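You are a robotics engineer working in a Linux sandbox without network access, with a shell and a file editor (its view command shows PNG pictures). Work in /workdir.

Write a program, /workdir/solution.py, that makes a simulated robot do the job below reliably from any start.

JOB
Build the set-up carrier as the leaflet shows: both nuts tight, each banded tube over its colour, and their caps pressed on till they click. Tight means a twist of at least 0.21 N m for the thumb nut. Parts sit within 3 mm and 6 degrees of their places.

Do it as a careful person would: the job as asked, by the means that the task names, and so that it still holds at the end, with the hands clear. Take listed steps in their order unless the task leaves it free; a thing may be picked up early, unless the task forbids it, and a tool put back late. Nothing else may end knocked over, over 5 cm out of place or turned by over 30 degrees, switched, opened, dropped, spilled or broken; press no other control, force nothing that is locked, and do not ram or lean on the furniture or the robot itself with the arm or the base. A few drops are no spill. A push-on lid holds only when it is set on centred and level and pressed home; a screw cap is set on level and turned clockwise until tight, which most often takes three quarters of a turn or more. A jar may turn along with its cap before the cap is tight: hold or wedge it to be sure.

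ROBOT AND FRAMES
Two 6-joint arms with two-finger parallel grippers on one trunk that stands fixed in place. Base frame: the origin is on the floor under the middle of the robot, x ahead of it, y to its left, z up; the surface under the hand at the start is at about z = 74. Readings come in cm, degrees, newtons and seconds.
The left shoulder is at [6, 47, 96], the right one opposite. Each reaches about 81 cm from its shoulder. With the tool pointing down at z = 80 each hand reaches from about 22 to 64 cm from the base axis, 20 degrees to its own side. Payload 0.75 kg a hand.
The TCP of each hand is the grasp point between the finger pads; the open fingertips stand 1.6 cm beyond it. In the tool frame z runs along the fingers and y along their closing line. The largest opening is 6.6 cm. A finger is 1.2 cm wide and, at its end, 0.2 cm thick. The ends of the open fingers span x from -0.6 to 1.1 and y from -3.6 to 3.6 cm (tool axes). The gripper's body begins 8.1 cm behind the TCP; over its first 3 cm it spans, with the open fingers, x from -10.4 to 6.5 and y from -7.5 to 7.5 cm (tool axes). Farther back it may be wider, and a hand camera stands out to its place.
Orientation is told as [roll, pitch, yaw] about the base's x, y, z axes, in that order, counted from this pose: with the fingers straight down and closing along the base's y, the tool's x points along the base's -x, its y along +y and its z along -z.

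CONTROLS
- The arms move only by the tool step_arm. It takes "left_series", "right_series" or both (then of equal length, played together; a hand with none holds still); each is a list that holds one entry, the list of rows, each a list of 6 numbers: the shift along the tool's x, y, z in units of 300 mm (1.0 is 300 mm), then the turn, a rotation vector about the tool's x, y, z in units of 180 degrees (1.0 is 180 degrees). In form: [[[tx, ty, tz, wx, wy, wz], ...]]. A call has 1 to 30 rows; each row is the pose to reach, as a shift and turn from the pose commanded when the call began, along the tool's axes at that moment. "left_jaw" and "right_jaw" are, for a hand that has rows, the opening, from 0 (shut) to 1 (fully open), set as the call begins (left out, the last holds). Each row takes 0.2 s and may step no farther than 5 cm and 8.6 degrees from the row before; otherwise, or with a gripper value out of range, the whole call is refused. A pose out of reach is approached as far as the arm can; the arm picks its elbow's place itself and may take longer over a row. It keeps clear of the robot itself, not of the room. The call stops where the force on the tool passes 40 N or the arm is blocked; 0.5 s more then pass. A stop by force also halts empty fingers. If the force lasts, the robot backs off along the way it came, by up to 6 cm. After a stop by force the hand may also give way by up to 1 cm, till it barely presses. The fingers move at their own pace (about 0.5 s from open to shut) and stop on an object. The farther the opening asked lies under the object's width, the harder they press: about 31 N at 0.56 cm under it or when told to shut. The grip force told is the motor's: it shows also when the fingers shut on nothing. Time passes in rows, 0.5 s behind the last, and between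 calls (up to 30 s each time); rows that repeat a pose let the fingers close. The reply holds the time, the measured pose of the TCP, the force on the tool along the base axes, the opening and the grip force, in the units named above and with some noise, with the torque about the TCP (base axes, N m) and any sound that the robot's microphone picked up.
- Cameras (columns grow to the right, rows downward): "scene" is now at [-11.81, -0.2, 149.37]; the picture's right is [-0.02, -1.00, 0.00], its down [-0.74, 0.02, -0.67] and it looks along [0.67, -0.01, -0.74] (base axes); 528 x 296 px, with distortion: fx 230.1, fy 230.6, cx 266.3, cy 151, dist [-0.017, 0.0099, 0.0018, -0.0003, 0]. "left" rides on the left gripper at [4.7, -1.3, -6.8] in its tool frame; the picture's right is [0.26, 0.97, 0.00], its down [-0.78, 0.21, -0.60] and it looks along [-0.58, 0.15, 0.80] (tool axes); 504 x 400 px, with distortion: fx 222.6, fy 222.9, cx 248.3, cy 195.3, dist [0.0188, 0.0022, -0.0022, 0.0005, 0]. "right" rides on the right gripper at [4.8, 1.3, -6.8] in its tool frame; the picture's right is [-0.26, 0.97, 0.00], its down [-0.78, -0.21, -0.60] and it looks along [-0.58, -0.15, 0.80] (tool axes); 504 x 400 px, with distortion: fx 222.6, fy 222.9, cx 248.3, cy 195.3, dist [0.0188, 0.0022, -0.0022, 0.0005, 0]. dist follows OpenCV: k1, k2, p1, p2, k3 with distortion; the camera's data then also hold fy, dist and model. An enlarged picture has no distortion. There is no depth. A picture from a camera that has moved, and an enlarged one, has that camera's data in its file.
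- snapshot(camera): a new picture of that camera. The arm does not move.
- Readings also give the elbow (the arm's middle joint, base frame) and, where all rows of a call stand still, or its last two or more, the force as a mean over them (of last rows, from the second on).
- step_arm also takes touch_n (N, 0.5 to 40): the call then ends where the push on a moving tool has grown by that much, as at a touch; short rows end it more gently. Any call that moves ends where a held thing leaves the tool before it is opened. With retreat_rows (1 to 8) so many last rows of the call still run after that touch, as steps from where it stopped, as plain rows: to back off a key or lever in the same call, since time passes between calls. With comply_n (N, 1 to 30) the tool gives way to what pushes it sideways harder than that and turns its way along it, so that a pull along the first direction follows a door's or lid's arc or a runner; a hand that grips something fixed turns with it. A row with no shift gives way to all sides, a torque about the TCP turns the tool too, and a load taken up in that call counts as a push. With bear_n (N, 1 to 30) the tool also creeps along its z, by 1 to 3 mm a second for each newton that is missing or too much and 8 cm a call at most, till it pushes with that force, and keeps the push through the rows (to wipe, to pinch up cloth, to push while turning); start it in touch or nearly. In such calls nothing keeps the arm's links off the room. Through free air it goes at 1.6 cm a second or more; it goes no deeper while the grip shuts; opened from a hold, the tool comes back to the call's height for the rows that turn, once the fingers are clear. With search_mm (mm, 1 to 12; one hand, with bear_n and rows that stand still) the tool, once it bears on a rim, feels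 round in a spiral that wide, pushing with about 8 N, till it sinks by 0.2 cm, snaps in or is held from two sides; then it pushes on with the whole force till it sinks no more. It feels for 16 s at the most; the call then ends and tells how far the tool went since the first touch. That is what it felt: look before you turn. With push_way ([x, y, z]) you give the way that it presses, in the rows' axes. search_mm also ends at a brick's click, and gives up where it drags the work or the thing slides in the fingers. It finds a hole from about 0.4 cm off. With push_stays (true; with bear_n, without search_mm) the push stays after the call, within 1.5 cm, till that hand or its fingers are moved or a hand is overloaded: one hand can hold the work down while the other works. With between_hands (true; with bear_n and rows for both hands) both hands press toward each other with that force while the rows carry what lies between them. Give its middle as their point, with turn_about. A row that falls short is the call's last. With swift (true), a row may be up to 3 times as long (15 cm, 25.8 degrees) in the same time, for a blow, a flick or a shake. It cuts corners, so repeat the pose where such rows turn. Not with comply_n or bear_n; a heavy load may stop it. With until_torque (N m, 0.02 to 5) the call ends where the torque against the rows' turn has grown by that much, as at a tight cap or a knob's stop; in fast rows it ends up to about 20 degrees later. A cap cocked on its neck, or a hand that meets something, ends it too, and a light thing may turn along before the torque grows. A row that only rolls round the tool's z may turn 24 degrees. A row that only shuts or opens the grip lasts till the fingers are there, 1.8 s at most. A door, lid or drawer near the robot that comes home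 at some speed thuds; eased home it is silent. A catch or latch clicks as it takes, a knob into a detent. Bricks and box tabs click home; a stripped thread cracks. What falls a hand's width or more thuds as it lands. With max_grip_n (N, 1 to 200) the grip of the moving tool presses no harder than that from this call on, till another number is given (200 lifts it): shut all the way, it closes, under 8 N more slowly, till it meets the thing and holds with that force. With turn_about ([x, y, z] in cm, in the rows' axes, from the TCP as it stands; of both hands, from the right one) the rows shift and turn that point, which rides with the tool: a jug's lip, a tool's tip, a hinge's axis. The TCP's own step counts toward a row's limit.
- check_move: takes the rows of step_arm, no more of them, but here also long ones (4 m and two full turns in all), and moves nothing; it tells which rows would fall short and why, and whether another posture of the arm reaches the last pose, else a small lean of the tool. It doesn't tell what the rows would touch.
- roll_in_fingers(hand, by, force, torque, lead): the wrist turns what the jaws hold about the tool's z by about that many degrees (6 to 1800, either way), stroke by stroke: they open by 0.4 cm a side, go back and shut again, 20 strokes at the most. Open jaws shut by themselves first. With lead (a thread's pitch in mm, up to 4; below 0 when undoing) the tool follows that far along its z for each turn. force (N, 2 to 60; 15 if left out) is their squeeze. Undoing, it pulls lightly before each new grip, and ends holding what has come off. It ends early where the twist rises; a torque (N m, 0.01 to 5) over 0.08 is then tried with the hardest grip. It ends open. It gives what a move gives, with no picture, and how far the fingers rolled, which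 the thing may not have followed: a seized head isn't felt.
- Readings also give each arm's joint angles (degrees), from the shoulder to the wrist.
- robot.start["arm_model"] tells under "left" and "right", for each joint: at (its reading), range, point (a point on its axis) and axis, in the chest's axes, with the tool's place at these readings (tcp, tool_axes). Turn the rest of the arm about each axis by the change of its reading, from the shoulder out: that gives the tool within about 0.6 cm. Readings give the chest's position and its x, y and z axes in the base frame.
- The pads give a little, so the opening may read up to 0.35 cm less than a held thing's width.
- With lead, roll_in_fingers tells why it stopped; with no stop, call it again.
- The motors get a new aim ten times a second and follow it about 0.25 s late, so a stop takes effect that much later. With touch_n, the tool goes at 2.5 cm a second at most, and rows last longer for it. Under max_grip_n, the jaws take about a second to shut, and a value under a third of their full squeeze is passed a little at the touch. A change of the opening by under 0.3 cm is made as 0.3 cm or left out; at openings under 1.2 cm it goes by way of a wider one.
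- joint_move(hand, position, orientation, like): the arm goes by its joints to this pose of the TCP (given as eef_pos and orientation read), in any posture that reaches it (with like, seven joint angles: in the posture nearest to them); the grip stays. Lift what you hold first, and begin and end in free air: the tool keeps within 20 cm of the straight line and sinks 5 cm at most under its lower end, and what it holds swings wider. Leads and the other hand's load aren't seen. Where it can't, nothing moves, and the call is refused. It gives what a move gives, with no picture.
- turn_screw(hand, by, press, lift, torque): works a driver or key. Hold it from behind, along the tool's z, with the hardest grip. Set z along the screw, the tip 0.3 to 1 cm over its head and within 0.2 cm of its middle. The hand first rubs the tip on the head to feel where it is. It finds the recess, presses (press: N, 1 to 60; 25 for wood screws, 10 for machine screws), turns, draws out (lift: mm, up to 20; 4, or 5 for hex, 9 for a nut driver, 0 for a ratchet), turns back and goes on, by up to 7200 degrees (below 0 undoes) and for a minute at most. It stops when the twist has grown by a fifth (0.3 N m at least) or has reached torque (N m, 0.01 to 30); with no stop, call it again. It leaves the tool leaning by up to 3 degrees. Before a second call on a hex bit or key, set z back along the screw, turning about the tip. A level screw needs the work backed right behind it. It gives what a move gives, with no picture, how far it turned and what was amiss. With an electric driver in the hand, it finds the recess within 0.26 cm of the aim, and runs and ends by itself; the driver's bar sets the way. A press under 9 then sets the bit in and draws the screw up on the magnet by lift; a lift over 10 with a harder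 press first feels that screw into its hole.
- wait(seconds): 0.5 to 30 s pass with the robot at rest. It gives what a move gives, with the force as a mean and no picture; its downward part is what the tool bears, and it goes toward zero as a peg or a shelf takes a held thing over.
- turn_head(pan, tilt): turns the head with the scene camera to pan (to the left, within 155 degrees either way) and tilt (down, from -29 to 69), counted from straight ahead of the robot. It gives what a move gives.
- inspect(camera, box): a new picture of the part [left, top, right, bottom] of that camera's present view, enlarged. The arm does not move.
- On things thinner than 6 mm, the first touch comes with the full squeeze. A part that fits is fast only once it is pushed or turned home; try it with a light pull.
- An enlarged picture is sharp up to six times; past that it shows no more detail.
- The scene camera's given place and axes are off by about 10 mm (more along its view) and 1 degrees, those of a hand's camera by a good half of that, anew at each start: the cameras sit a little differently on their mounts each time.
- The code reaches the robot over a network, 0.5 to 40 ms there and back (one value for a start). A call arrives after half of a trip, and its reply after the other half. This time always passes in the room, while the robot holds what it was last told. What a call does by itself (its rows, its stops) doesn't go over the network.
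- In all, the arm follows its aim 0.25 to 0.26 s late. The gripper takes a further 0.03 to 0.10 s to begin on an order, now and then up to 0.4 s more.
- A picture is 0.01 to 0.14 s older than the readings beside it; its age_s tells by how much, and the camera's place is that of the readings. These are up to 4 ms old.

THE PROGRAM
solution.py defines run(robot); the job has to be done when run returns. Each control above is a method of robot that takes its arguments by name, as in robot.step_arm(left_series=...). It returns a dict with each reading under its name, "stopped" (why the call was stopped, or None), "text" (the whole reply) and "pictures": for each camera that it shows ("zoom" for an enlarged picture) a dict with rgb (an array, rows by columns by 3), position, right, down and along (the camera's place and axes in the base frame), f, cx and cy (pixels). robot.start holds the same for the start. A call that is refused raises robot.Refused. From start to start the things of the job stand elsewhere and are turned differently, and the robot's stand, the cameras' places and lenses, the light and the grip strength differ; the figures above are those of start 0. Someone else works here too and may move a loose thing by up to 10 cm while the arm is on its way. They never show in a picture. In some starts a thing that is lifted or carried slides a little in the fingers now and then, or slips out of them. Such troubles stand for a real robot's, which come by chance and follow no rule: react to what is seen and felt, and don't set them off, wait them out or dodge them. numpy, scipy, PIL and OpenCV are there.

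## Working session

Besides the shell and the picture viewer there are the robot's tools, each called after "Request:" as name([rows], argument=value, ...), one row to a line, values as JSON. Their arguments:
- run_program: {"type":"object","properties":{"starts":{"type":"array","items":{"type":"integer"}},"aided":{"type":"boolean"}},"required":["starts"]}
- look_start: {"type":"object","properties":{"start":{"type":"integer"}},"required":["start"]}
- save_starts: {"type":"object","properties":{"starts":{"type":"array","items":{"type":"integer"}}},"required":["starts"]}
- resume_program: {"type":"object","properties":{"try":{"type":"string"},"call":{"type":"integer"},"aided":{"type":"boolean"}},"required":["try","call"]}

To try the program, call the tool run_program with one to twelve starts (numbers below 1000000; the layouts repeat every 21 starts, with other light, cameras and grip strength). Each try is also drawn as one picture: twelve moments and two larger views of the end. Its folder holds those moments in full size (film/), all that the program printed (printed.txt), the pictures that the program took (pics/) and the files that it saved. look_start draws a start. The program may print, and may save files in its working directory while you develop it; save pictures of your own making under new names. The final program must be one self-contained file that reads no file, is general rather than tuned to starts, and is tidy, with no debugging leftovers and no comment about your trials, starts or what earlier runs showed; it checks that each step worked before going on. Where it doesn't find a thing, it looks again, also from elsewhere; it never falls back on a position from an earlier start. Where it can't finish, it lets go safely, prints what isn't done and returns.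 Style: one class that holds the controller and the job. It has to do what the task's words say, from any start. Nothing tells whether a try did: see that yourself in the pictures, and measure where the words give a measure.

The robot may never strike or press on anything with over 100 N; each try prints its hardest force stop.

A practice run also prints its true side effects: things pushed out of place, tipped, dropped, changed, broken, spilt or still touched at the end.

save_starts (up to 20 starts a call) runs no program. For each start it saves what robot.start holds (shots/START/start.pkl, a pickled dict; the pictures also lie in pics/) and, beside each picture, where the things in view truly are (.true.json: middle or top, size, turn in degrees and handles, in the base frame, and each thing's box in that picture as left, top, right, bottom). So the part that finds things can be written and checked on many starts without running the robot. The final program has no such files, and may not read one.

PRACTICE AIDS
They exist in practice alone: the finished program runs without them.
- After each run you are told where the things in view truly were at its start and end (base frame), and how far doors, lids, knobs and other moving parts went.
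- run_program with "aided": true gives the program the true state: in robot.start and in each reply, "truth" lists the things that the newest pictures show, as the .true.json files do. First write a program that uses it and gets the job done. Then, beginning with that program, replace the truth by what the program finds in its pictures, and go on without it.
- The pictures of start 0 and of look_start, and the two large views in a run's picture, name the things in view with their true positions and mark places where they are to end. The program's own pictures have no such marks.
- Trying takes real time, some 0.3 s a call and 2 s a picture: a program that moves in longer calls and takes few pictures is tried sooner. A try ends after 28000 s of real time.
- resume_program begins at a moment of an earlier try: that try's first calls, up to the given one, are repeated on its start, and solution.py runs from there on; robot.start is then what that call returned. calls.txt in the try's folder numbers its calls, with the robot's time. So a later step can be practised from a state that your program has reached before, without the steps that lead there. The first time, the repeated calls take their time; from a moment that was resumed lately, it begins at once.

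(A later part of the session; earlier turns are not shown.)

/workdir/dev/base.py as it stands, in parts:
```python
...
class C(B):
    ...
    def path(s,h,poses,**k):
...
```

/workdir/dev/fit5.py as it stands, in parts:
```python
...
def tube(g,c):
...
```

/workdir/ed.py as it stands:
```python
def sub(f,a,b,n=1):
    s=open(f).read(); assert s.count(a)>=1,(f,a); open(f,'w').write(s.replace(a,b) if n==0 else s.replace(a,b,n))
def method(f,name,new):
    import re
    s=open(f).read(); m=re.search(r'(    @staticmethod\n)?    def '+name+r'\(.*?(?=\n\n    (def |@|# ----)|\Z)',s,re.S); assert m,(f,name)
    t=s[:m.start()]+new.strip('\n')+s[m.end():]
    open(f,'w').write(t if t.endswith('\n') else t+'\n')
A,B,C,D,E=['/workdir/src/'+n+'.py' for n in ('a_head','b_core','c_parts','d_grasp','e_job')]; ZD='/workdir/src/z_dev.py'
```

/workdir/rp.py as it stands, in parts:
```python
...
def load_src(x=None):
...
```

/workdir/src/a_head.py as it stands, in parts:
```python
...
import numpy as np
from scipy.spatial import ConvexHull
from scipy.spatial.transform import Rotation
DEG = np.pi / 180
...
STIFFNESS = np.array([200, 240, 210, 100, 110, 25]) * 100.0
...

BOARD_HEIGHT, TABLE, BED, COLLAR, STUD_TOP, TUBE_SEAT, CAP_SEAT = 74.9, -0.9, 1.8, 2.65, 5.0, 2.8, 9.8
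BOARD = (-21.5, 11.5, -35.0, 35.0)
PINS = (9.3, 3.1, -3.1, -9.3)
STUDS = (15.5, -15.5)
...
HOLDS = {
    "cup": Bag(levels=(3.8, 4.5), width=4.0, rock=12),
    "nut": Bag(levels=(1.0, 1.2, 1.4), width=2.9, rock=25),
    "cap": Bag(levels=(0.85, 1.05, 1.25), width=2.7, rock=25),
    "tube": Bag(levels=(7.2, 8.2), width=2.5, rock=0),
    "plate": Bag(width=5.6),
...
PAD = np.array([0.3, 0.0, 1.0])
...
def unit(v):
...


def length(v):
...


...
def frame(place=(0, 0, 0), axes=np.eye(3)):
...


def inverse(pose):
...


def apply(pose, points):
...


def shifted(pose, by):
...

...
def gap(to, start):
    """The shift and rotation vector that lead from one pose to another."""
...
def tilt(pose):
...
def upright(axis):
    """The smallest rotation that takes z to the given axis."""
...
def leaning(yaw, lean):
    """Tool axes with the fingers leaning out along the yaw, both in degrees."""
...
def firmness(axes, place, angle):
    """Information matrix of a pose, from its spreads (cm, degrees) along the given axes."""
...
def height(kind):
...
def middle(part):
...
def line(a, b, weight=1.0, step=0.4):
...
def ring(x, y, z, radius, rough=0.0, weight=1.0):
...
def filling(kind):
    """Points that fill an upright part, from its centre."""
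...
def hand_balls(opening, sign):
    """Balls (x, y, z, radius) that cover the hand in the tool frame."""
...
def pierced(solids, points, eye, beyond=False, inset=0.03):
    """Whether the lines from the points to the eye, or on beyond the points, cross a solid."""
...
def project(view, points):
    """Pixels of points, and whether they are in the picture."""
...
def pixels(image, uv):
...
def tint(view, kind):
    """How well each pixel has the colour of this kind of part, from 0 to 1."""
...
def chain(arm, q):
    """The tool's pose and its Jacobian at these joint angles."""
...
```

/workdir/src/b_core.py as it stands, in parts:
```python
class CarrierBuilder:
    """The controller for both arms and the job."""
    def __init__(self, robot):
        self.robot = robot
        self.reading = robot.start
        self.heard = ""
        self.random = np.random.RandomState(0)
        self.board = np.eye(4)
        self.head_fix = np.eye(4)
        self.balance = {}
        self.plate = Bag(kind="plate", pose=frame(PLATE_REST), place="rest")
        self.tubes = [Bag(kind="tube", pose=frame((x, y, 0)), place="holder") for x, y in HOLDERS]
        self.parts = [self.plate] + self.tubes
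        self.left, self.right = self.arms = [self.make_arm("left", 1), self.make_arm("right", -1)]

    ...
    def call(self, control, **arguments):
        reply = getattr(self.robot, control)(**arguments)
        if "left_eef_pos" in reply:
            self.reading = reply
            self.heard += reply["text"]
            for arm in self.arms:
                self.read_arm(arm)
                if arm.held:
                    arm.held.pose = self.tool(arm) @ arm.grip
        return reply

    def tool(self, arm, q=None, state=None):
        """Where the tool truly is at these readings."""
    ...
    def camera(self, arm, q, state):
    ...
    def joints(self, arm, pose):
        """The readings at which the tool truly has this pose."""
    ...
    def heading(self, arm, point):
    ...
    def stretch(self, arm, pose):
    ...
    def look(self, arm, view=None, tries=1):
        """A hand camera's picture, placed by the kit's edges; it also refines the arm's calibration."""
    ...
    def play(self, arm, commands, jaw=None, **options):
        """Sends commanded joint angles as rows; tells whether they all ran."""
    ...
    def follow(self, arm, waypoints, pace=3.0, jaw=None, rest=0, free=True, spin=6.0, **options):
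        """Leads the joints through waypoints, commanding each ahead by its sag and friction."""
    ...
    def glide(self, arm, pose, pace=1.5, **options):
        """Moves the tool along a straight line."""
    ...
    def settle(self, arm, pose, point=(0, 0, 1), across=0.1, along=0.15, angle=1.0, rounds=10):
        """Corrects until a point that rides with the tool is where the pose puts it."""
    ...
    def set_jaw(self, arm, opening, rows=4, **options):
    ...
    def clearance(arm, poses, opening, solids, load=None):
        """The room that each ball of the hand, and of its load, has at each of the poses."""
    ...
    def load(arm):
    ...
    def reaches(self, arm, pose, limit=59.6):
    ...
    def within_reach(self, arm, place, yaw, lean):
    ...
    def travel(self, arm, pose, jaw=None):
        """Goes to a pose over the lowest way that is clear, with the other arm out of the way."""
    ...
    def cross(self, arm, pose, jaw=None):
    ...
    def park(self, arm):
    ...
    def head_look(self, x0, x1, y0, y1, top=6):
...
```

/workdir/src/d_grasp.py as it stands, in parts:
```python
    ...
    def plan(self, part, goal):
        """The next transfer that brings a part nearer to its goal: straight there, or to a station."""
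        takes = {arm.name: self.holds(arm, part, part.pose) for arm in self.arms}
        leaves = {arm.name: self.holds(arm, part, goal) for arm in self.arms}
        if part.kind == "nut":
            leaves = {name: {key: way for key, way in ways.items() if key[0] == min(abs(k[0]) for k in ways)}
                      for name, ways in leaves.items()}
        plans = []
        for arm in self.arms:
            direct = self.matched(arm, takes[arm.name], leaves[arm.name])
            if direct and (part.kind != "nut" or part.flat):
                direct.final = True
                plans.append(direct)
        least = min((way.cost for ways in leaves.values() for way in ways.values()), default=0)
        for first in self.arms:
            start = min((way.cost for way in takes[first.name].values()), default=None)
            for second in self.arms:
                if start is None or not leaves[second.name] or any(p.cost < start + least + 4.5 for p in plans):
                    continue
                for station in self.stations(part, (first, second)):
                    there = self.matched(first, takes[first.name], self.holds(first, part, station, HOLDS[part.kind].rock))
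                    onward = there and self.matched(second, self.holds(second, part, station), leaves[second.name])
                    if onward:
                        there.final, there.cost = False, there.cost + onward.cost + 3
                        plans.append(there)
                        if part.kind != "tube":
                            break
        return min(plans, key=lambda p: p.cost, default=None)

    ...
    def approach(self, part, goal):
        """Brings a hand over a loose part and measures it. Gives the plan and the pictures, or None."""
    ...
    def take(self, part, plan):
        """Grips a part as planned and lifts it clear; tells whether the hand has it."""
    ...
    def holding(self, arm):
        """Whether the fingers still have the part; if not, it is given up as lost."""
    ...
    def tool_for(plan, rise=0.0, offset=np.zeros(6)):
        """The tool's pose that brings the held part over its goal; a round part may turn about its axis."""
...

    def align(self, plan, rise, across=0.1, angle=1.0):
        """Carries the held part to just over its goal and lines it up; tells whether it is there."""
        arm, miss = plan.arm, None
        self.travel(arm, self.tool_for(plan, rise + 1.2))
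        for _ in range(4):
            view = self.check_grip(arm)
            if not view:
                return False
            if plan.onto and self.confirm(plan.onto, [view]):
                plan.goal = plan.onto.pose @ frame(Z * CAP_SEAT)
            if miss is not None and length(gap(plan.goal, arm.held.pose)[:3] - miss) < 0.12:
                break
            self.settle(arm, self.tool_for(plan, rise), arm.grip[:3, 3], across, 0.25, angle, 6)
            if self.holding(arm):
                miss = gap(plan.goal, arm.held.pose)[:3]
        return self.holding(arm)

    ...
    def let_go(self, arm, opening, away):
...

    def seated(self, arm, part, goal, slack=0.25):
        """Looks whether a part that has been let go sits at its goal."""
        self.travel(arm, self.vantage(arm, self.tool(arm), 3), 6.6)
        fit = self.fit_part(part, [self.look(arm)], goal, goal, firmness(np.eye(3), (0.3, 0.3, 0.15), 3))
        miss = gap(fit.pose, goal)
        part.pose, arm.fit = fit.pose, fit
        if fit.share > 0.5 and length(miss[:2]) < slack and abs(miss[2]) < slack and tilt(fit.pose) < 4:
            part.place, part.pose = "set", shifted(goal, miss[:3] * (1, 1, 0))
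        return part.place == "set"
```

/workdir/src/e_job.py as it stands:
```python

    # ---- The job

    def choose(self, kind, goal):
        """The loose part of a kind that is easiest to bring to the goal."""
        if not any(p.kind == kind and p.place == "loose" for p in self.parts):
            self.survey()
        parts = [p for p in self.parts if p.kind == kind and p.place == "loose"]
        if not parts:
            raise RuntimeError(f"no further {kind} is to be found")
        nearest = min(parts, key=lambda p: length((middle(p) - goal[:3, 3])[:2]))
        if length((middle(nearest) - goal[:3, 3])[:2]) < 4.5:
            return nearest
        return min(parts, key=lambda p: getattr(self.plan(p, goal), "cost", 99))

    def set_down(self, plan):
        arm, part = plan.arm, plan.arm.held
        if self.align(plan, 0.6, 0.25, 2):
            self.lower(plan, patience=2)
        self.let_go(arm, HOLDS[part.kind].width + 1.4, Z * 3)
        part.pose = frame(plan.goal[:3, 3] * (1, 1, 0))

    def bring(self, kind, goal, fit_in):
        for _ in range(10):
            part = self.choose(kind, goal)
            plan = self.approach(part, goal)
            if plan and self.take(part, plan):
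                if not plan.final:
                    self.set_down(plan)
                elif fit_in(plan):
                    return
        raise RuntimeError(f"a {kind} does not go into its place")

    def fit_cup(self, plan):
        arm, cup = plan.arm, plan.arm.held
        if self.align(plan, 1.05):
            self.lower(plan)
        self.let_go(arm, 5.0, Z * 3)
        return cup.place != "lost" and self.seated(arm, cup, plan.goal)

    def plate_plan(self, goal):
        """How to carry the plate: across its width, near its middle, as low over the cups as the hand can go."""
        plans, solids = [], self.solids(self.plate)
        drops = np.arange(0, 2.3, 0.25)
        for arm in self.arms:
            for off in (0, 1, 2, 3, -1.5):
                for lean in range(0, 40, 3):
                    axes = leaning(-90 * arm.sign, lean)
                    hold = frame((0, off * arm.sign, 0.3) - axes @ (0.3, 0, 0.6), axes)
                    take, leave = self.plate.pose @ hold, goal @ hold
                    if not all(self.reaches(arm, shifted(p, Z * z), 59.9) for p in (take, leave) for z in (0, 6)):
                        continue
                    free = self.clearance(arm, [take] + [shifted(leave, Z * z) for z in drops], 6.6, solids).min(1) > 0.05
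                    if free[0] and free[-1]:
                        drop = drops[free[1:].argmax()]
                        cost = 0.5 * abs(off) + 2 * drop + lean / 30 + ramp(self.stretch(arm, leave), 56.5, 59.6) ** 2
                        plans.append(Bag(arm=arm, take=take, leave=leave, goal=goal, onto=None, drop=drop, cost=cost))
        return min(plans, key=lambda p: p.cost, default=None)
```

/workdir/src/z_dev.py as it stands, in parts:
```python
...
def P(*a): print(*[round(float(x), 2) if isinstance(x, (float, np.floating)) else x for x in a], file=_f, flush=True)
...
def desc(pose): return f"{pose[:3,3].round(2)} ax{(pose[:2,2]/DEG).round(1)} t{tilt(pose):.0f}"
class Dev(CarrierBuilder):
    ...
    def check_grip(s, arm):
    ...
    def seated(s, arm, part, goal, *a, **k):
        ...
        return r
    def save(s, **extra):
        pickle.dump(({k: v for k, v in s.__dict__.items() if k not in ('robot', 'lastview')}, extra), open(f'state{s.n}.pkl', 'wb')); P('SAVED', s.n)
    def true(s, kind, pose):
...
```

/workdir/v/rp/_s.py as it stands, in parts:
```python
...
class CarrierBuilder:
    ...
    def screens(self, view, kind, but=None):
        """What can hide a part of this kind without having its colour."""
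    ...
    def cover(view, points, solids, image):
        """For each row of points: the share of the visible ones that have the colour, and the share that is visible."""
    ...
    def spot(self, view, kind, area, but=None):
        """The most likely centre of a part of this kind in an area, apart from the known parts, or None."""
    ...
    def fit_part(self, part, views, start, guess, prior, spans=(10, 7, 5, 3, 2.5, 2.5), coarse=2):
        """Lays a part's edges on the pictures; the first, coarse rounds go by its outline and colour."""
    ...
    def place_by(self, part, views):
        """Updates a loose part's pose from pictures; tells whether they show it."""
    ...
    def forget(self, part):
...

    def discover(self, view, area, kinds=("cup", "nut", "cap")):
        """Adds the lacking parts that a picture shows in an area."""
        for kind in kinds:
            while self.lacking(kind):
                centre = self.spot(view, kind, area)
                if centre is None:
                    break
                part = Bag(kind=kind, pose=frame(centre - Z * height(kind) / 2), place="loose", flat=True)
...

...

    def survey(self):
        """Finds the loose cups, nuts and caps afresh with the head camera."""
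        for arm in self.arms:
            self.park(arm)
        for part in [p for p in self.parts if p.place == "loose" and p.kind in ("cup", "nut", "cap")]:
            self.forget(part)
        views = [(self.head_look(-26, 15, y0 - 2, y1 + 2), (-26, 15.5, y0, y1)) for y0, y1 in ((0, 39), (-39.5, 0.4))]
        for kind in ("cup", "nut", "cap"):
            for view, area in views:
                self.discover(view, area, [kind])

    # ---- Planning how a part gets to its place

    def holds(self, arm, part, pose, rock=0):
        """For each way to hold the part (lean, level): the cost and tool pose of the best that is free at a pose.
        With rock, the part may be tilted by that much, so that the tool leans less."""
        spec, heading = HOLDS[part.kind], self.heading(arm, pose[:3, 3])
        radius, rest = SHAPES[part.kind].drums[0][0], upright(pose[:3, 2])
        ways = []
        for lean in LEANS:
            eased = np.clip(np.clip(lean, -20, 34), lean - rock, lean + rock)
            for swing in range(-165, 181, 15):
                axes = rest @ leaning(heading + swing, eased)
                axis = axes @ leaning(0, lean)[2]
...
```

```bash
cd /workdir && python3 - <<'EOF'
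import sys; sys.path.insert(0,'/workdir')
from ed import *
sub(A,"BOARD_HEIGHT, TABLE, BED, COLLAR, STUD_TOP, TUBE_SEAT, CAP_SEAT = 74.9, -0.9, 1.8, 2.65, 5.0, 2.8, 9.8","BOARD_HEIGHT, TABLE, BED = 74.9, -0.9, 1.8\nPLATE_SEAT, NUT_SEAT, TUBE_SEAT, CAP_SEAT = 2.65, 3.25, 2.6, 12.6")
sub(A,"from scipy.spatial import ConvexHull","from scipy.optimize import linear_sum_assignment\nfrom scipy.spatial import ConvexHull")
sub(D,"frame(Z * CAP_SEAT)","frame(Z * (CAP_SEAT - TUBE_SEAT))")
sub(B,'self.heard = ""','self.clicked = False')
sub(B,'self.heard += reply["text"]','self.clicked |= any(sound in reply["text"].partition("heard")[2] for sound in ("snap", "click"))')
method(B,'press','''
    def press(self, arm, point, force=31):
        """Bears straight down at a point of the tool, through the joints' give, up to a click or that force."""
        pose, jac = chain(arm, arm.q)
        give = -(jac[2] + np.cross(jac[3:].T, pose[:3, :3] @ point)[:, 2]) / STIFFNESS
        rest, start = arm.command, apply(pose, point)
        for push in range(4, force + 9, 4):
            if not self.play(arm, [rest + give * (push - 2)] + [rest + give * push] * 2):
                return
            stray = length((apply(chain(arm, arm.q)[0], point) - start)[:2])
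            if self.clicked or arm.force[2] > force or stray > 0.45:
                break
        self.play(arm, [rest + give * push * share for share in (0.75, 0.5, 0.25, 0)])
''')
method(C,'track','''
    def track(self, view, reach=28):
        """Follows the loose parts within reach of a camera that are no longer where they were."""
        for part in self.loose("cup", "nut", "cap"):
            was, kind = middle(part), part.kind
            if length(was - view.pose[:3, 3]) > reach:
                continue
            share, seen = self.cover(view, (was + filling(kind))[None], self.screens(view, kind), tint(view, kind))
            if seen[0] > 0.6 and share[0] < (0.45 if part.flat else 0.2):
                centre = self.spot(view, kind, np.repeat(was[:2], 2) + (-11, 11, -11, 11), part)
                if centre is None:
                    self.forget(part)
                else:
                    part.pose = frame(centre - Z * height(kind) / 2)
                    self.place_by(part, [view])
''')
method(C,'survey','''
    def survey(self):
        """Brings the loose cups, nuts and caps up to date with the head camera."""
        for arm in self.arms:
            self.park(arm)
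        views = [(self.head_look(-26, 15, y0 - 2, y1 + 2), (-26, 15.5, y0, y1)) for y0, y1 in ((0, 39), (-39.5, 0.4))]
        for view, _ in views:
            self.track(view, np.inf)
        for kind in ("cup", "nut", "cap"):
            for view, area in views:
                self.discover(view, area, kind)

    def search(self, kind):
        """Looks for a loose part of a kind: with the head, then farther out with each hand's camera."""
        self.survey()
        for x, y, swing in ((6, 8, 0), (8, 28, 30), (-8, 36, 70), (-22, 30, -30), (-20, 6, -20)):
            for arm in self.arms[::-1 if kind == "cap" else 1]:
                if self.loose(kind):
                    return
                place = np.array([x - 4, y * arm.sign, 20.0])
                self.travel(arm, self.within_reach(arm, place, self.heading(arm, place) + swing * arm.sign, 5), 6.6)
                self.discover(self.look(arm), np.repeat([x, y * arm.sign], 2) + (-14, 14, -16, 16), kind)
''')
method(C,'discover','''
    def discover(self, view, area, kind):
        """Adds the lacking parts of a kind that a picture shows in an area."""
        while sum(p.kind == kind for p in self.parts) < len(STUDS if kind == "nut" else PINS):
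            centre = self.spot(view, kind, area)
            if centre is None:
                break
            part = Bag(kind=kind, pose=frame(centre - Z * height(kind) / 2), place="loose", flat=True)
            self.place_by(part, [view])
            self.parts.append(part)
''')
method(C,'lacking','''
    def loose(self, *kinds):
        return [part for part in self.parts if part.place == "loose" and part.kind in kinds]
''')
open(C,'a').write('''
    def match_colours(self):
        """The tubes in the order of the pins, by their bands and the colours on the carrier."""
        view = self.head_look(-5, 9, -33, 13, 11)

        def colour(points):
            points = points[~pierced(self.solids(), points, view.pose[:3, 3])]
            rgb = np.median(pixels(view.rgb, project(view, points)[0]), axis=0) + 5 if len(points) else np.ones(3)
            return rgb / rgb.sum()

        label = np.vstack([line((-3.7, -1.7, z), (-3.7, 1.7, z), step=0.1)[:, :3] for z in (0.8, 1.05, 1.3)])
        band = np.vstack([ring(0, 0, z, 1.26)[:, :3] for z in (6.5, 7, 7.5)])
        labels = np.array([colour(label + Y * y) for y in PINS])
        bands = np.array([colour(apply(tube.pose, band)) for tube in self.tubes])
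        self.colours = labels, bands
        return [self.tubes[i] for i in linear_sum_assignment(((labels[:, None] - bands) ** 2).sum(2))[1]]
''')
sub(D,'''        if part.kind == "nut":
            leaves = {name: {key: way for key, way in ways.items() if key[0] == min(abs(k[0]) for k in ways)}
                      for name, ways in leaves.items()}
''','')
sub(D,'if direct and (part.kind != "nut" or part.flat):','if direct:')
method(D,'lower','''
    def lower(self, plan, stop=0.0, patience=6):
        """Feels the held part down to its goal; where it catches, lifts it a little and tries again.
        Tells how far over the goal it has stopped."""
        arm, offset, stuck, steps = plan.arm, np.zeros(6), 0, 0
        lowest = above = arm.held.pose[2, 3] - plan.goal[2, 3]
        while stuck < patience and above > stop + (0.3 if stuck else 0.15):
            aside = 0.1 * (stuck > 2) * np.r_[unit(self.random.randn(2)), 0, 0, 0, 0]
            aim = max(above - (0.6 if steps < 3 else 1.0), stop - 0.1) - 0.04 * stuck
            for rise in ([above + 0.3, aim] if stuck else [aim]):
                self.glide(arm, self.tool_for(plan, rise, offset + aside), 0.5, free=False)
                if not self.holding(arm):
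                    return above
            miss = gap(plan.goal, arm.held.pose) + aside
            offset[:2] = np.clip(offset[:2] + 0.4 * miss[:2], -0.6, 0.6)
            offset[5] = np.clip(offset[5] + 0.4 * miss[5], -DEG, DEG) * (arm.held.kind == "plate")
            above = -miss[2]
            stuck, lowest, steps = (0, above, steps + 1) if above < lowest - 0.2 else (stuck + 1, lowest, steps)
        return above

    def insert(self, plan, rise, stop=0.0, angle=1.0):
        """Brings the held part from a rise over its goal down to a stop; tells whether it has got there."""
        arm = plan.arm
        for _ in range(4):
            if self.holding(arm) and self.align(plan, rise, angle) and self.lower(plan, stop) < stop + 0.4:
                if self.check_grip(arm) and arm.held.pose[2, 3] - plan.goal[2, 3] < stop + 0.45:
                    return True
        return False
''')
sub(D,"def align(self, plan, rise, across=0.1, angle=1.0):","def align(self, plan, rise, angle=1.0):")
sub(D,"arm.grip[:3, 3], across, 0.25, angle, 6)","arm.grip[:3, 3], 0.12, 0.25, angle, 5)")
sub(D,"def seated(self, arm, part, goal, slack=0.25):","def seated(self, arm, part, goal, proud=0.0):")
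sub(D,'''        fit = self.fit_part(part, [self.look(arm)], goal, goal, firmness(np.eye(3), (0.3, 0.3, 0.15), 3))
''','''        view = self.look(arm)
        fit = max((self.fit_part(part, [view], start, start, firmness(np.eye(3), (0.3, 0.3, 0.15), 3))
                   for start in (shifted(goal, Z * z) for z in {0, proud})), key=lambda f: f.score)
''')
sub(D,'''length(miss[:2]) < slack and abs(miss[2]) < slack and tilt(fit.pose) < 4:
            part.place, part.pose = "set", shifted(goal, miss[:3] * (1, 1, 0))''','''length(miss[:2]) < 0.3 and -0.3 < miss[2] < proud + 0.3 and tilt(fit.pose) < 5:
            self.forget(part)
            part.place, part.pose = "set", shifted(goal, miss[:3] * (0, 0, proud > 0))
            self.parts.append(part)''')
s=open(E).read(); i=s.index('    def plate_plan'); plate_plan=s[i:]
open(E,'w').write('''
    # ---- The job

    def choose(self, kind, goal):
        """The loose part of a kind that is easiest to bring to the goal."""
        if not self.loose(kind):
            self.search(kind)
        parts = self.loose(kind)
        if not parts:
            raise RuntimeError(f"no further {kind} is to be found")
        nearest = min(parts, key=lambda p: length((middle(p) - goal[:3, 3])[:2]))
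        if length((middle(nearest) - goal[:3, 3])[:2]) < 4.5:
            return nearest
        return min(parts, key=lambda p: getattr(self.plan(p, goal), "cost", 99))

    def set_down(self, plan):
        arm, part = plan.arm, plan.arm.held
        if self.align(plan, 0.6, 2):
            self.lower(plan, patience=2)
        self.let_go(arm, HOLDS[part.kind].width + 1.4, Z * 3)
        part.pose = frame(plan.goal[:3, 3] * (1, 1, 0))

    def bring(self, kind, goal, fit_in):
        for _ in range(12):
            part = self.choose(kind, goal)
            plan = self.approach(part, goal)
            origin = part.pose
            if plan and self.take(part, plan):
                if not plan.final:
                    self.set_down(plan)
                elif fit_in(plan):
                    return part
                elif plan.arm.held:
                    self.set_down(Bag(arm=plan.arm, leave=plan.take, goal=origin, onto=None))
            if part.place == "lost":
                self.survey()
        raise RuntimeError(f"a {kind} does not go into its place")

    def fit_cup(self, plan):
        arm, cup = plan.arm, plan.arm.held
        if not self.insert(plan, 1.15) and arm.held:
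            return False
        self.let_go(arm, 5.0, Z * 3)
        return self.seated(arm, cup, plan.goal)

    def place_cup(self, y):
        self.bring("cup", frame((0, y, BED)), self.fit_cup)

'''+plate_plan+'''
    def place_plate(self):
        plate, goal = self.plate, frame(Z * PLATE_SEAT)
        for _ in range(1):
            plan = self.plate_plan(goal)
            if not plan:
                break
            arm = plan.arm
            self.travel(arm, shifted(plan.take, Z * 2.2), 6.6)
            self.look(arm)
            self.settle(arm, shifted(plan.take, Z * 1.8), PAD, 0.12, 0.4, 1, 4)
            self.glide(arm, plan.take, 0.6)
            self.settle(arm, plan.take, PAD, 0.12, 0.15, 1, 4)
            self.set_jaw(arm, 0, 5)
            arm.held, arm.grip, plate.place = plate, inverse(self.tool(arm)) @ plate.pose, "held"
            self.check_grip(arm)
            self.glide(arm, shifted(self.tool(arm), Z * 2), 0.6)
            self.check_grip(arm)
            self.insert(plan, 5.15, plan.drop, 0.6)
            self.let_go(arm, 6.6, Z * 5.5)
            if self.seated(arm, plate, goal):
                return
        raise RuntimeError("the keeper plate does not go into its place")

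    def fit_nut(self, plan):
        arm, nut = plan.arm, plan.arm.held
        if not self.insert(plan, 2.25, 0.75) and arm.held:
            return False
        self.let_go(arm, 3.9, Z * 2)
        return self.seated(arm, nut, plan.goal, 0.75)

    def stroke_plan(self, nut, goal):
        """The arm and the tool's poses for the longest free clockwise stroke round a nut on its stud."""
        solids, plans = self.solids(nut), []
        for arm in self.arms:
            yaws = self.heading(arm, goal[:3, 3]) + np.arange(165, -166, -7.5)
            for lean in (0, 6, 12, 18, 23, 29, 34, 39):
                poses = [frame(goal[:3, 3] + Z * 1.1 - axes @ PAD, axes) for axes in (leaning(y, lean) for y in yaws)]
                room, first = self.clearance(arm, poses, 3.9, solids).min(1), 0
                for last, pose in enumerate(poses, 1):
                    first = max(first, last - 25) if room[last - 1] > 0.15 and self.reaches(arm, pose) else last
                    if last - first > 4:
                        worth = last - first - lean / 3 + 10 * min(room[first:last].min(), 0.45)
                        plans.append((worth, arm, poses[first:last]))
        if not plans:
            raise RuntimeError("no hand can turn the nut")
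        return max(plans, key=lambda p: p[0])[1:]

    def stroke(self, arm, poses, torque):
        """Grips the nut, turns it through the poses or up to a torque, and goes back open.
        Tells how far the nut was turned and whether the torque was reached."""
        self.settle(arm, poses[0], PAD, 0.17, 0.2, 2, 4)
        self.set_jaw(arm, 0)
        if not 2.4 < arm.opening < 3.2:
            self.set_jaw(arm, 3.9)
            return 0.0, False
        self.follow(arm, [self.joints(arm, p) for p in poses[1:]], free=False, spin=7.8, until_torque=torque)
        reached = "torque" in (self.reading["stopped"] or "")
        last = int(np.argmin([length(gap(p, self.tool(arm))[3:]) for p in poses]))
        self.set_jaw(arm, 3.9, 3)
        self.follow(arm, [self.joints(arm, shifted(p, Z * 0.1)) for p in poses[last::-1]], spin=7.8)
        return 7.5 * last, reached

    def tighten(self, nut, goal):
        """Runs a nut down stroke by stroke till it is seen to be down and has twice withstood the torque."""
        arm, poses = self.stroke_plan(nut, goal)
        above, firm, unseen, turned = nut.pose[2, 3] - goal[2, 3], 0, np.inf, 0.0
        self.travel(arm, shifted(poses[0], Z * (above + 1.5)), 3.9)
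        while turned < 4000:
            if unseen > 450 or firm:
                start = shifted(goal, Z * above)
                fit = self.fit_part(nut, [self.look(arm)], start, start, firmness(np.eye(3), (0.02, 0.02, 1), 1))
                if fit.score > 0.5:
                    above, unseen = max(fit.pose[2, 3] - goal[2, 3], 0), 0
                    nut.pose = shifted(goal, Z * above)
                if firm >= 2 and above < 0.2:
                    self.glide(arm, shifted(self.tool(arm), Z * 4))
                    return
            angle, reached = self.stroke(arm, [shifted(p, Z * (above - 0.08)) for p in poses], 0.3)
            above, firm = max(above - NUT_PITCH * angle / 360, 0), (firm + 1) * reached
            unseen, turned = unseen + max(angle, 60), turned + max(angle, 60)
        raise RuntimeError("a nut does not come tight")

    def place_nut(self, y):
        goal = frame((0, y, NUT_SEAT))
        self.tighten(self.bring("nut", goal, self.fit_nut), goal)

    def place_tube(self, tube, y):
        goal = frame((0, y, TUBE_SEAT))
        for _ in range(6):
            plan = self.approach(tube, goal)
            if plan and self.take(tube, plan):
                if not self.insert(plan, 5.2 if plan.goal[2, 3] else 2.7, angle=0.8) and plan.arm.held:
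                    break
                self.let_go(plan.arm, 3.9, Z * 5.5)
                if self.seated(plan.arm, tube, plan.goal) and plan.final:
                    return
            if tube.place in ("lost", "loose"):
                break
        raise RuntimeError("a tube does not go into its cup")

    def fit_cap(self, plan):
        arm, cap = plan.arm, plan.arm.held
        plan.onto = min(self.tubes, key=lambda tube: length(gap(tube.pose, plan.goal)[:2]))
        self.clicked = False
        if not self.insert(plan, 1.5, 0.12) and arm.held and not self.clicked:
            return False
        if arm.held and not self.clicked:
            self.press(arm, arm.grip[:3, 3])
        self.let_go(arm, 3.9, Z * 3)
        return self.seated(arm, cap, plan.goal)

    def place_cap(self, y):
        self.bring("cap", frame((0, y, CAP_SEAT)), self.fit_cap)
        if not self.clicked:
            raise RuntimeError("a cap does not click")
''')
sub(ZD,"    def save(s,","""    def stroke(s, arm, poses, torque):
        n = len(s.log); r = super().stroke(arm, poses, torque); t = [l[2] for l in s.log[n:] if 'until_torque' in l[1]]
        P('  stroke', s.n, len(s.log) - n, r, apply(poses[0], PAD)[2] - 4.27, *([t[0][arm.name + k] for k in ('_wrist_torque', '_wrist_force', '_opening')] if t else ())); return r
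    def stroke_plan(s, nut, goal):
        a, p = super().stroke_plan(nut, goal); P(' strokes', a.name, len(p), 180 - tilt(p[0]), [round(np.arctan2(-T[0,1],T[1,1])/DEG) for T in (p[0], p[-1])]); return a, p
    def save(s,""")
EOF
cat > dev/sim1.py <<'EOF'
import sys,re,pickle,json,glob; sys.path.insert(0,'/workdir')
from rp import *
S=load_src(); from _s import *
def make(st):
    start=pickle.load(open(f'/workdir/shots/{st}/start.pkl','rb'))
    T={}
    for f in glob.glob(f'/workdir/shots/{st}/**/*.true.json',recursive=True):
        j=json.load(open(f)); j=j if isinstance(j,list) else j.get('things',j)
        for t in j: T[(t['name'],tuple(t.get('centre',t.get('middle',()))))]=t
    d=CarrierBuilder(Bag(start=start)); T=list(T.values())
    org=np.array([t for t in T if 'plate' in t['name']][0]['centre'])+(13.5,0,0); org[2]=74.9; d.board=frame(org)
    for t in T:
        k=t['name'].split()[-1]
        if k in('cup','nut','cap') and ('yellow' in t['name'] or 'thumb' in t['name'] or 'small red' in t['name']):
            c=np.array(t['centre'])-org; out=[-X,X,-Y,Y][int(np.argmin(np.abs(c[[0,0,1,1]]-BOARD)))]
            ax=Z*np.cos(t['tilt']*DEG)+out*np.sin(t['tilt']*DEG)
            d.parts.append(Bag(kind=k,pose=frame(c-ax*height(k)/2,upright(ax)),place='loose',flat=t['tilt']==0))
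    return d,org
def yl(T): return f"{180-tilt(T):.0f}"
def go(d,part,goal):
    out=[]
    for i in range(4):
        p=d.plan(part,goal)
        if not p: out.append('NONE '+desc(part.pose)); break
        out.append(f"{p.arm.name[0]}{yl(p.take)}/{yl(p.leave)}"); part.pose=frame(p.goal[:3,3]*(1,1,part.kind=='tube')); part.flat=True
        if p.final: break
    part.pose=goal; part.place='set'; return '>'.join(out)
if __name__=='__main__':
  for st in map(int,sys.argv[1:]):
    d,org=make(st); o=[]
    def do(kind,goal):
        if d.loose(kind): o.append(go(d,d.choose(kind,goal),goal))
        else: o.append('hidden')
    for y in PINS[::-1]: do('cup',frame((0,y,BED)))
    d.plate.pose=frame(Z*PLATE_SEAT); d.plate.place='set'; o.append('| nuts')
    for y in STUDS:
        g=frame((0,y,NUT_SEAT)); do('nut',g); n=[p for p in d.parts if p.pose is g]
        if n: a,p=d.stroke_plan(n[0],g); o.append(f'[{a.name[0]}{len(p)} {yl(p[0])}]')
    o.append('| tubes')
    for i,y in zip((0,2,1,3),PINS): o.append(go(d,d.tubes[i],frame((0,y,TUBE_SEAT))))
    o.append('| caps')
    for y in PINS: do('cap',frame((0,y,CAP_SEAT)))
    print(st,org[:2],*o,flush=True)
EOF
(python3 dev/sim1.py 0 1 2 3 4 5 6 7 8 9 10 > v/s1.txt 2>&1 &) ; sleep 1; python3 dev/sim1.py 11 12 13 14 15 16 17 18 19 20 > v/s2.txt 2>&1; sleep 25; cat v/s1.txt v/s2.txt
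```

```text
0 [49. -6.] r29/29 l34/34 l23/23 l16/16 | nuts l8/8 [l25 6] r19/29 [r21 0] | tubes r23/23 r16/16 r8/8 r0/0 | caps r18/29 r16/16 r8/8 r22/54
1 [49.  4.] l29/29 l16/16 l8/8 l23/23 | nuts l8/8 [l25 6] l16/16>r8/8 [r20 0] | tubes r46/46 r34/34 r23/23 r8/8 | caps l0/0 l39/8 r23/23 r16/16
2 [54. -6.] l0/0>r46/46 l54/54 l34/34 l23/23 | nuts l16/16 [l16 12] l28/20>r8/8 [r21 0] | tubes r34/34 r23/23 r16/16 r8/8 | caps l39/39 r23/23 r16/16 r8/20
3 [49. -1.] l39/39 l23/23 l16/16 l8/8 | nuts l8/8 [l25 6] r30/20 [r20 0] | tubes r39/39 r23/23 r16/16 r8/8 | caps l16/16 r23/23 r32/39>r16/16 NONE [ 6.6 -3.3 -0. ] ax[0. 0.] t0
4 [54. -1.] r46/46 l22/34 l23/23 l16/16 | nuts l8/8 [l25 6] l0/0>r8/8 [r21 0] | tubes r46/46 r34/34 r23/23 r16/16 | caps l16/16 l6/29 r3/23 r29/29
5 [54. -1.] l16/16>r16/16 l34/34 l23/23 l16/16 | nuts l8/8 [l25 6] l0/0>r8/8 [r21 0] | tubes r46/46 r34/34 r23/23 r16/16 | caps l15/29 r7/34 r23/23 r0/29
6 [59.  9.] l31/46 l29/29 l16/16 l8/8 | nuts l8/8 [l25 6] l0/0>r29/29 [r5 39] | tubes r39/39>l39/39 r39/39>l39/39 r54/54 r39/39 | caps l16/16 l29/29 r54/54 r39/39
7 [49. -1.] l39/39 l29/29 l16/16 l24/8 | nuts l8/8 [l25 6] l0/0>r8/8 [r20 0] | tubes r39/39 r23/23 r16/16 r8/8 | caps r9/39 r23/23 r16/16 NONE [ 7.2 -1.8 -0. ] ax[0. 0.] t0
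8 [49. -6.] r34/34 l39/39 l23/23 l16/16 | nuts l8/8 [l25 6] l0/0>r8/8 [r21 0] | tubes r23/23 r16/16 r8/8 r0/0 | caps l16/16 r16/16 r8/8 hidden
9 [49. -6.] l8/8>r8/8 l39/39 l23/23 l16/16 | nuts l8/8 [l25 6] r34/34 [r21 0] | tubes r23/23 r16/16 r8/8 r0/0 | caps r29/29 r16/16 r8/8 hidden
10 [54.  4.] l39/39 l29/29 l16/16 l19/8 | nuts l8/8 [l25 6] r34/34 [r12 6] | tubes r29/29>l29/29 r39/39 r29/29 r23/23 | caps l39/8 r46/46 r29/29 NONE [ 6.8 -0.3 -0. ] ax[0. 0.] t0
11 [54. -6.] r36/29 r34/34 l34/34 l23/23 | nuts l16/16 [l17 12] l0/0>r8/8 [r21 0] | tubes r34/34 r23/23 r16/16 r8/8 | caps l23/23 r23/23 r16/16 r8/8
12 [54. -1.] l16/16>r16/16 l34/34 l23/23 l23/23 | nuts l8/8 [l25 6] r45/39 [r21 0] | tubes r46/46 r34/34 r23/23 r16/16 | caps l16/16 l29/29 r23/23 hidden
13 [54.  4.] l39/39 l29/29 l31/16 NONE [ 9.3  -0.3  -0.05] ax[0. 0.] t0 | nuts l42/0 [l25 6] l7/34>r8/8 [r12 6] | tubes r29/29>l29/29 r39/39 r29/29 r23/23 | caps l8/8 l34/34 r29/29 r16/16
14 [49. -6.] r8/8 r23/23 l23/23 l16/16 | nuts l8/8 [l25 6] l30/35>r8/8 [r21 0] | tubes r23/23 r16/16 r8/8 r0/0 | caps r11/29 r16/16 r8/8 r0/0
15 [49.  4.] l29/29 l16/16 l8/8 l23/23 | nuts l8/8 [l25 6] r8/8 [r20 0] | tubes r46/46 r34/34 r23/23 r8/8 | caps l35/0 r13/39 r23/23 r16/16
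16 [54. -6.] l16/16>r16/16 l54/54 l34/34 l23/23 | nuts l16/16 [l16 12] r34/34 [r21 0] | tubes r34/34 r23/23 r16/16 r8/8 | caps r18/54 r23/23 r16/16 r8/8
17 [54. -1.] r46/39 l34/34 l23/23 l16/16 | nuts l8/8 [l25 6] r36/0 [r21 0] | tubes r46/46 r34/34 r23/23 r16/16 | caps r15/46 r8/34 r23/23 NONE [ 7.7 -5.2 -0. ] ax[0. 0.] t0
18 [54.  4.] l39/39 l29/29 l16/16 l8/8 | nuts l8/8 [l25 6] l21/34>r8/8 [r12 6] | tubes r29/29>l29/29 r39/39 r29/29 r23/23 | caps r0/0>l8/8 r17/46 r6/34 r16/16
19 [54. -1.] r16/16 l34/34 l29/23 l46/46 | nuts l8/8 [l25 6] l24/10>r8/8 [r21 0] | tubes r46/46 r34/34 r23/23 r16/16 | caps l16/16 r11/34 r23/23 r23/23
20 [54. -6.] l0/0>r39/39 l54/54 l34/34 l29/29 | nuts l16/16 [l16 12] l0/0>r8/8 [r21 0] | tubes r34/34 r23/23 r16/16 r8/8 | caps r34/34 r23/23 r16/16 r8/8
```

```bash
cd /workdir && cat > dev/sim2.py <<'EOF'
import sys; sys.path.insert(0,'/workdir/dev')
from sim1 import *
for st in (6,10):
    d,org=make(st); d.parts=[p for p in d.parts if p.kind not in('cup','nut')]+[Bag(kind='cup',pose=frame((0,y,BED)),place='set') for y in PINS]; d.plate.pose=frame(Z*PLATE_SEAT)
    a=d.right; g=np.array([0,-15.5,NUT_SEAT]); sw=np.arange(75,-76,-7.5); print(d.heading(a,g),sw)
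    for lean in (6,12,18,23,26,29,34,39,44):
        P_=[frame(g+Z*1.1-leaning(y,lean)@PAD,leaning(y,lean)) for y in d.heading(a,g)+sw]
        c=d.clearance(a,P_,3.9,d.solids()); print(lean,'room',' '.join('%5.1f'%v for v in c.min(1))); print('    str',' '.join('%5.1f'%d.stretch(a,p) for p in P_)); print('   ball',' '.join('%5d'%v for v in c.argmin(1)))
print(hand_balls(3.9,-1)[:37])
EOF
python3 dev/sim2.py | cut -c1-150 | head -60
```

```text
37.373247815675136 [ 75.   67.5  60.   52.5  45.   37.5  30.   22.5  15.    7.5   0.   -7.5 -15.  -22.5 -30.  -37.5 -45.  -52.5 -60.  -67.5 -75. ]
6 room   0.5   0.2  -0.1  -0.1   0.1   0.5   0.5   0.5   0.5   0.5   0.5   0.4   0.3   0.3   0.5   0.4   0.4   0.1   0.0   0.1   0.4
    str  66.4  66.1  65.9  65.7  65.5  65.3  65.2  65.1  65.0  65.0  64.9  65.0  65.0  65.1  65.2  65.3  65.5  65.7  65.9  66.1  66.4
   ball    38     0     0     0     0    38    38    38    38    38    38    67    67    67    38    71    69    69    69    69    69
12 room   0.3  -0.5  -1.0  -1.2  -0.9  -0.2   0.4   0.4   0.4   0.4   0.4   0.4   0.4   0.4   0.4   0.4   0.4   0.1  -0.1  -0.1   0.1
    str  65.9  65.4  64.9  64.4  64.0  63.6  63.3  63.1  62.9  62.8  62.7  62.8  62.9  63.1  63.3  63.6  64.0  64.4  64.9  65.4  65.9
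   ball     0     0     0     0     0     0    38    38    38    38    38    38    38    38    38    38    71    69    69    69    69
18 room   0.2  -0.7  -1.7  -2.0  -1.6  -0.7   0.3   0.4   0.4   0.4   0.1   0.2   0.4   0.4   0.4   0.4   0.3   0.2  -0.1  -0.2  -0.1
    str  65.5  64.7  63.9  63.2  62.6  62.0  61.5  61.1  60.8  60.6  60.6  60.6  60.8  61.1  61.5  62.0  62.6  63.2  63.9  64.7  65.5
   ball     0     0     0     0     0     0     0    38    38    38   165   165    38    38    38    38    71    75    69    69    69
23 room   0.1  -0.7  -1.7  -2.4  -1.9  -0.8   0.2   0.3   0.3  -0.0  -0.4   0.1   0.3   0.3   0.3   0.3   0.3   0.1  -0.2  -0.3  -0.3
    str  65.2  64.1  63.2  62.3  61.4  60.7  60.0  59.5  59.1  58.9  58.8  58.9  59.1  59.5  60.0  60.7  61.4  62.3  63.2  64.1  65.2
   ball    99     0     0     0     0     0     0    38    38   165   165   159    38    38    38    38    71    75    75    69    75
26 room  -0.2  -0.7  -1.8  -2.0  -1.9  -1.0   0.1   0.3   0.3  -0.3  -0.5   0.1   0.3   0.3   0.3   0.3   0.3   0.2  -0.3  -0.4  -0.4
    str  65.0  63.9  62.8  61.7  60.8  59.9  59.2  58.6  58.2  57.9  57.8  57.9  58.2  58.6  59.2  59.9  60.8  61.7  62.8  63.9  65.0
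   ball    99     0     0     0     0     0     0    38    38   165   165   159    38    38    38    38    71    75    75    69    69
29 room  -0.4  -0.6  -1.7  -2.2  -2.0  -0.9   0.1   0.1   0.0  -0.4  -0.4   0.0   0.3   0.3   0.3   0.3   0.3   0.1  -0.4  -0.4  -0.5
    str  64.9  63.6  62.4  61.2  60.1  59.2  58.4  57.7  57.2  56.9  56.8  56.9  57.2  57.7  58.4  59.2  60.1  61.2  62.4  63.6  64.9
   ball    99     0     0     0     0     0     0    22    21   165   159    20    20    38    38    38    38    71    75    69    69
34 room  -0.8  -0.6  -1.4  -2.1  -1.8  -0.9  -0.5  -0.6  -0.6  -0.8  -0.6  -0.3   0.3   0.3   0.3   0.3   0.3   0.1  -0.3  -0.7  -0.7
    str  64.7  63.2  61.8  60.4  59.1  58.0  57.0  56.3  55.7  55.3  55.2  55.3  55.7  56.3  57.0  58.0  59.1  60.4  61.8  63.2  64.7
   ball    99    25     0     0     0     0    23    22    21   165   165    20    38    38    38    38    38    71    75    75    75
39 room  -1.2  -1.2  -1.3  -1.9  -1.7  -1.2  -1.2  -1.2  -1.2  -1.2  -0.8  -0.1   0.2   0.3   0.3   0.3   0.3   0.1  -0.2  -0.8  -1.0
    str  64.6  62.9  61.3  59.7  58.3  57.0  55.8  54.9  54.3  53.9  53.7  53.9  54.3  54.9  55.8  57.0  58.3  59.7  61.3  62.9  64.6
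   ball    26    25     0     0     0    23    23    22    21    21   159    20    12    38    38    38    38    77    75    75    75
44 room  -1.2  -1.5  -1.9  -1.9  -1.9  -1.9  -1.8  -1.9  -1.3  -1.1  -0.8  -0.4   0.3   0.3   0.3   0.3   0.3  -0.0  -0.3  -0.8  -1.3
    str  64.5  62.6  60.8  59.1  57.5  56.0  54.8  53.7  53.0  52.5  52.4  52.5  53.0  53.7  54.8  56.0  57.5  59.1  60.8  62.6  64.5
   ball    26    21    25    20    24    23    23    22    21   159   159    12    12    38    38    38    38    77    77    75    75
36.48400220823914 [ 75.   67.5  60.   52.5  45.   37.5  30.   22.5  15.    7.5   0.   -7.5 -15.  -22.5 -30.  -37.5 -45.  -52.5 -60.  -67.5 -75. ]
6 room   0.5   0.1  -0.1  -0.1   0.1   0.5   0.5   0.5   0.5   0.5   0.5   0.4   0.3   0.3   0.5   0.4   0.4   0.1   0.0   0.1   0.4
    str  59.4  59.1  58.9  58.7  58.5  58.3  58.2  58.1  58.0  58.0  57.9  58.0  58.0  58.1  58.2  58.3  58.5  58.7  58.9  59.1  59.4
   ball    38     0     0     0     0    38    38    38    38    38    38    67    67    67    38    71    69    69    69    69    69
12 room   0.2  -0.6  -1.1  -1.1  -0.8  -0.1   0.4   0.4   0.4   0.4   0.4   0.4   0.4   0.4   0.4   0.4   0.4   0.1  -0.1  -0.1   0.1
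    str  58.9  58.4  57.9  57.4  57.0  56.6  56.3  56.1  55.9  55.8  55.7  55.8  55.9  56.1  56.3  56.6  57.0  57.4  57.9  58.4  58.9
   ball     0     0     0     0     0     0    38    38    38    38    38    38    38    38    38    71    71    69    69    69    69
18 room   0.1  -0.9  -1.8  -2.0  -1.5  -0.6   0.4   0.4   0.4   0.4   0.0   0.3   0.4   0.4   0.4   0.4   0.3   0.1  -0.2  -0.2  -0.1
    str  58.5  57.7  56.9  56.2  55.6  55.0  54.5  54.1  53.8  53.6  53.6  53.6  53.8  54.1  54.5  55.0  55.6  56.2  56.9  57.7  58.5
   ball     0     0     0     0     0     0    38    38    38    38   165   165    38    38    38    38    71    69    69    69    69
23 room   0.2  -0.8  -1.8  -2.4  -1.7  -0.7   0.3   0.3   0.3  -0.1  -0.3   0.2   0.3   0.3   0.3   0.3   0.3   0.0  -0.3  -0.3  -0.3
    str  58.2  57.2  56.2  55.3  54.4  53.7  53.0  52.5  52.1  51.9  51.8  51.9  52.1  52.5  53.0  53.7  54.4  55.3  56.2  57.2  58.2
   ball     0     0     0     0     0     0     0    38    38   165   165   159    38    38    38    38    71    75    75    69    75
26 room  -0.1  -0.8  -1.8  -2.0  -1.8  -0.8   0.2   0.3   0.3  -0.4  -0.5   0.1   0.3   0.3   0.3   0.3   0.3   0.1  -0.3  -0.4  -0.4
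    str  58.1  56.9  55.8  54.8  53.8  52.9  52.2  51.6  51.2  50.9  50.8  50.9  51.2  51.6  52.2  52.9  53.8  54.8  55.8  56.9  58.1
   ball    99     0     0     0     0     0     0    38    38   165   165   159    38    38    38    38    71    75    75    69    69
29 room  -0.3  -0.7  -1.8  -2.2  -1.8  -0.8   0.2   0.0   0.0  -0.4  -0.4   0.0   0.3   0.3   0.3   0.3   0.3   0.1  -0.4  -0.4  -0.4
    str  57.9  56.7  55.4  54.3  53.2  52.2  51.4  50.7  50.2  49.9  49.8  49.9  50.2  50.7  51.4  52.2  53.2  54.3  55.4  56.7  57.9
   ball    99     0     0     0     0     0    23    22    21   165   165    20    38    38    38    38    71    71    75    69    69
34 room  -0.8  -0.6  -1.5  -2.1  -1.7  -0.8  -0.5  -0.6  -0.6  -0.8  -0.5  -0.2   0.3   0.3   0.3   0.3   0.3   0.1  -0.4  -0.7  -0.7
    str  57.8  56.3  54.9  53.5  52.2  51.1  50.1  49.3  48.7  48.3  48.2  48.3  48.7  49.3  50.1  51.1  52.2  53.5  54.9  56.3  57.8
   ball    99     0     0     0     0     0    23    22    21   165    20    20    38    38    38    38    38    71    75    75    75
39 room  -1.2  -1.2  -1.4  -1.9  -1.6  -1.2  -1.2  -1.2  -1.2  -1.2  -0.7  -0.1   0.3   0.3   0.3   0.3   0.3   0.0  -0.3  -0.9  -1.0
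    str  57.7  56.0  54.4  52.8  51.3  50.0  48.9  48.0  47.3  46.8  46.7  46.8  47.3  48.0  48.9  50.0  51.3  52.8  54.4  56.0  57.7
   ball    26    25     0     0     0    23    23    22    21    21   159    12    12    38    38    38    38    77    75    75    75
44 room  -1.2  -1.6  -1.9  -1.9  -1.9  -1.9  -1.7  -1.9  -1.3  -1.2  -0.7  -0.3   0.3   0.3   0.3   0.3   0.3  -0.1  -0.3  -0.8  -1.3
    str  57.7  55.8  54.0  52.2  50.6  49.1  47.8  46.8  46.0  45.5  45.3  45.5  46.0  46.8  47.8  49.1  50.6  52.2  54.0  55.8  57.7
   ball    26    21    25    20    24    23    23    22    21   159   159    12    38    38    38    38    38    77    77    75    75
[[  5.3    1.4   -7.5    1.9 ]
 [  0.     0.   -13.     3.8 ]
 [  0.     0.   -17.     3.8 ]
 [  0.     0.   -20.     3.8 ]
```

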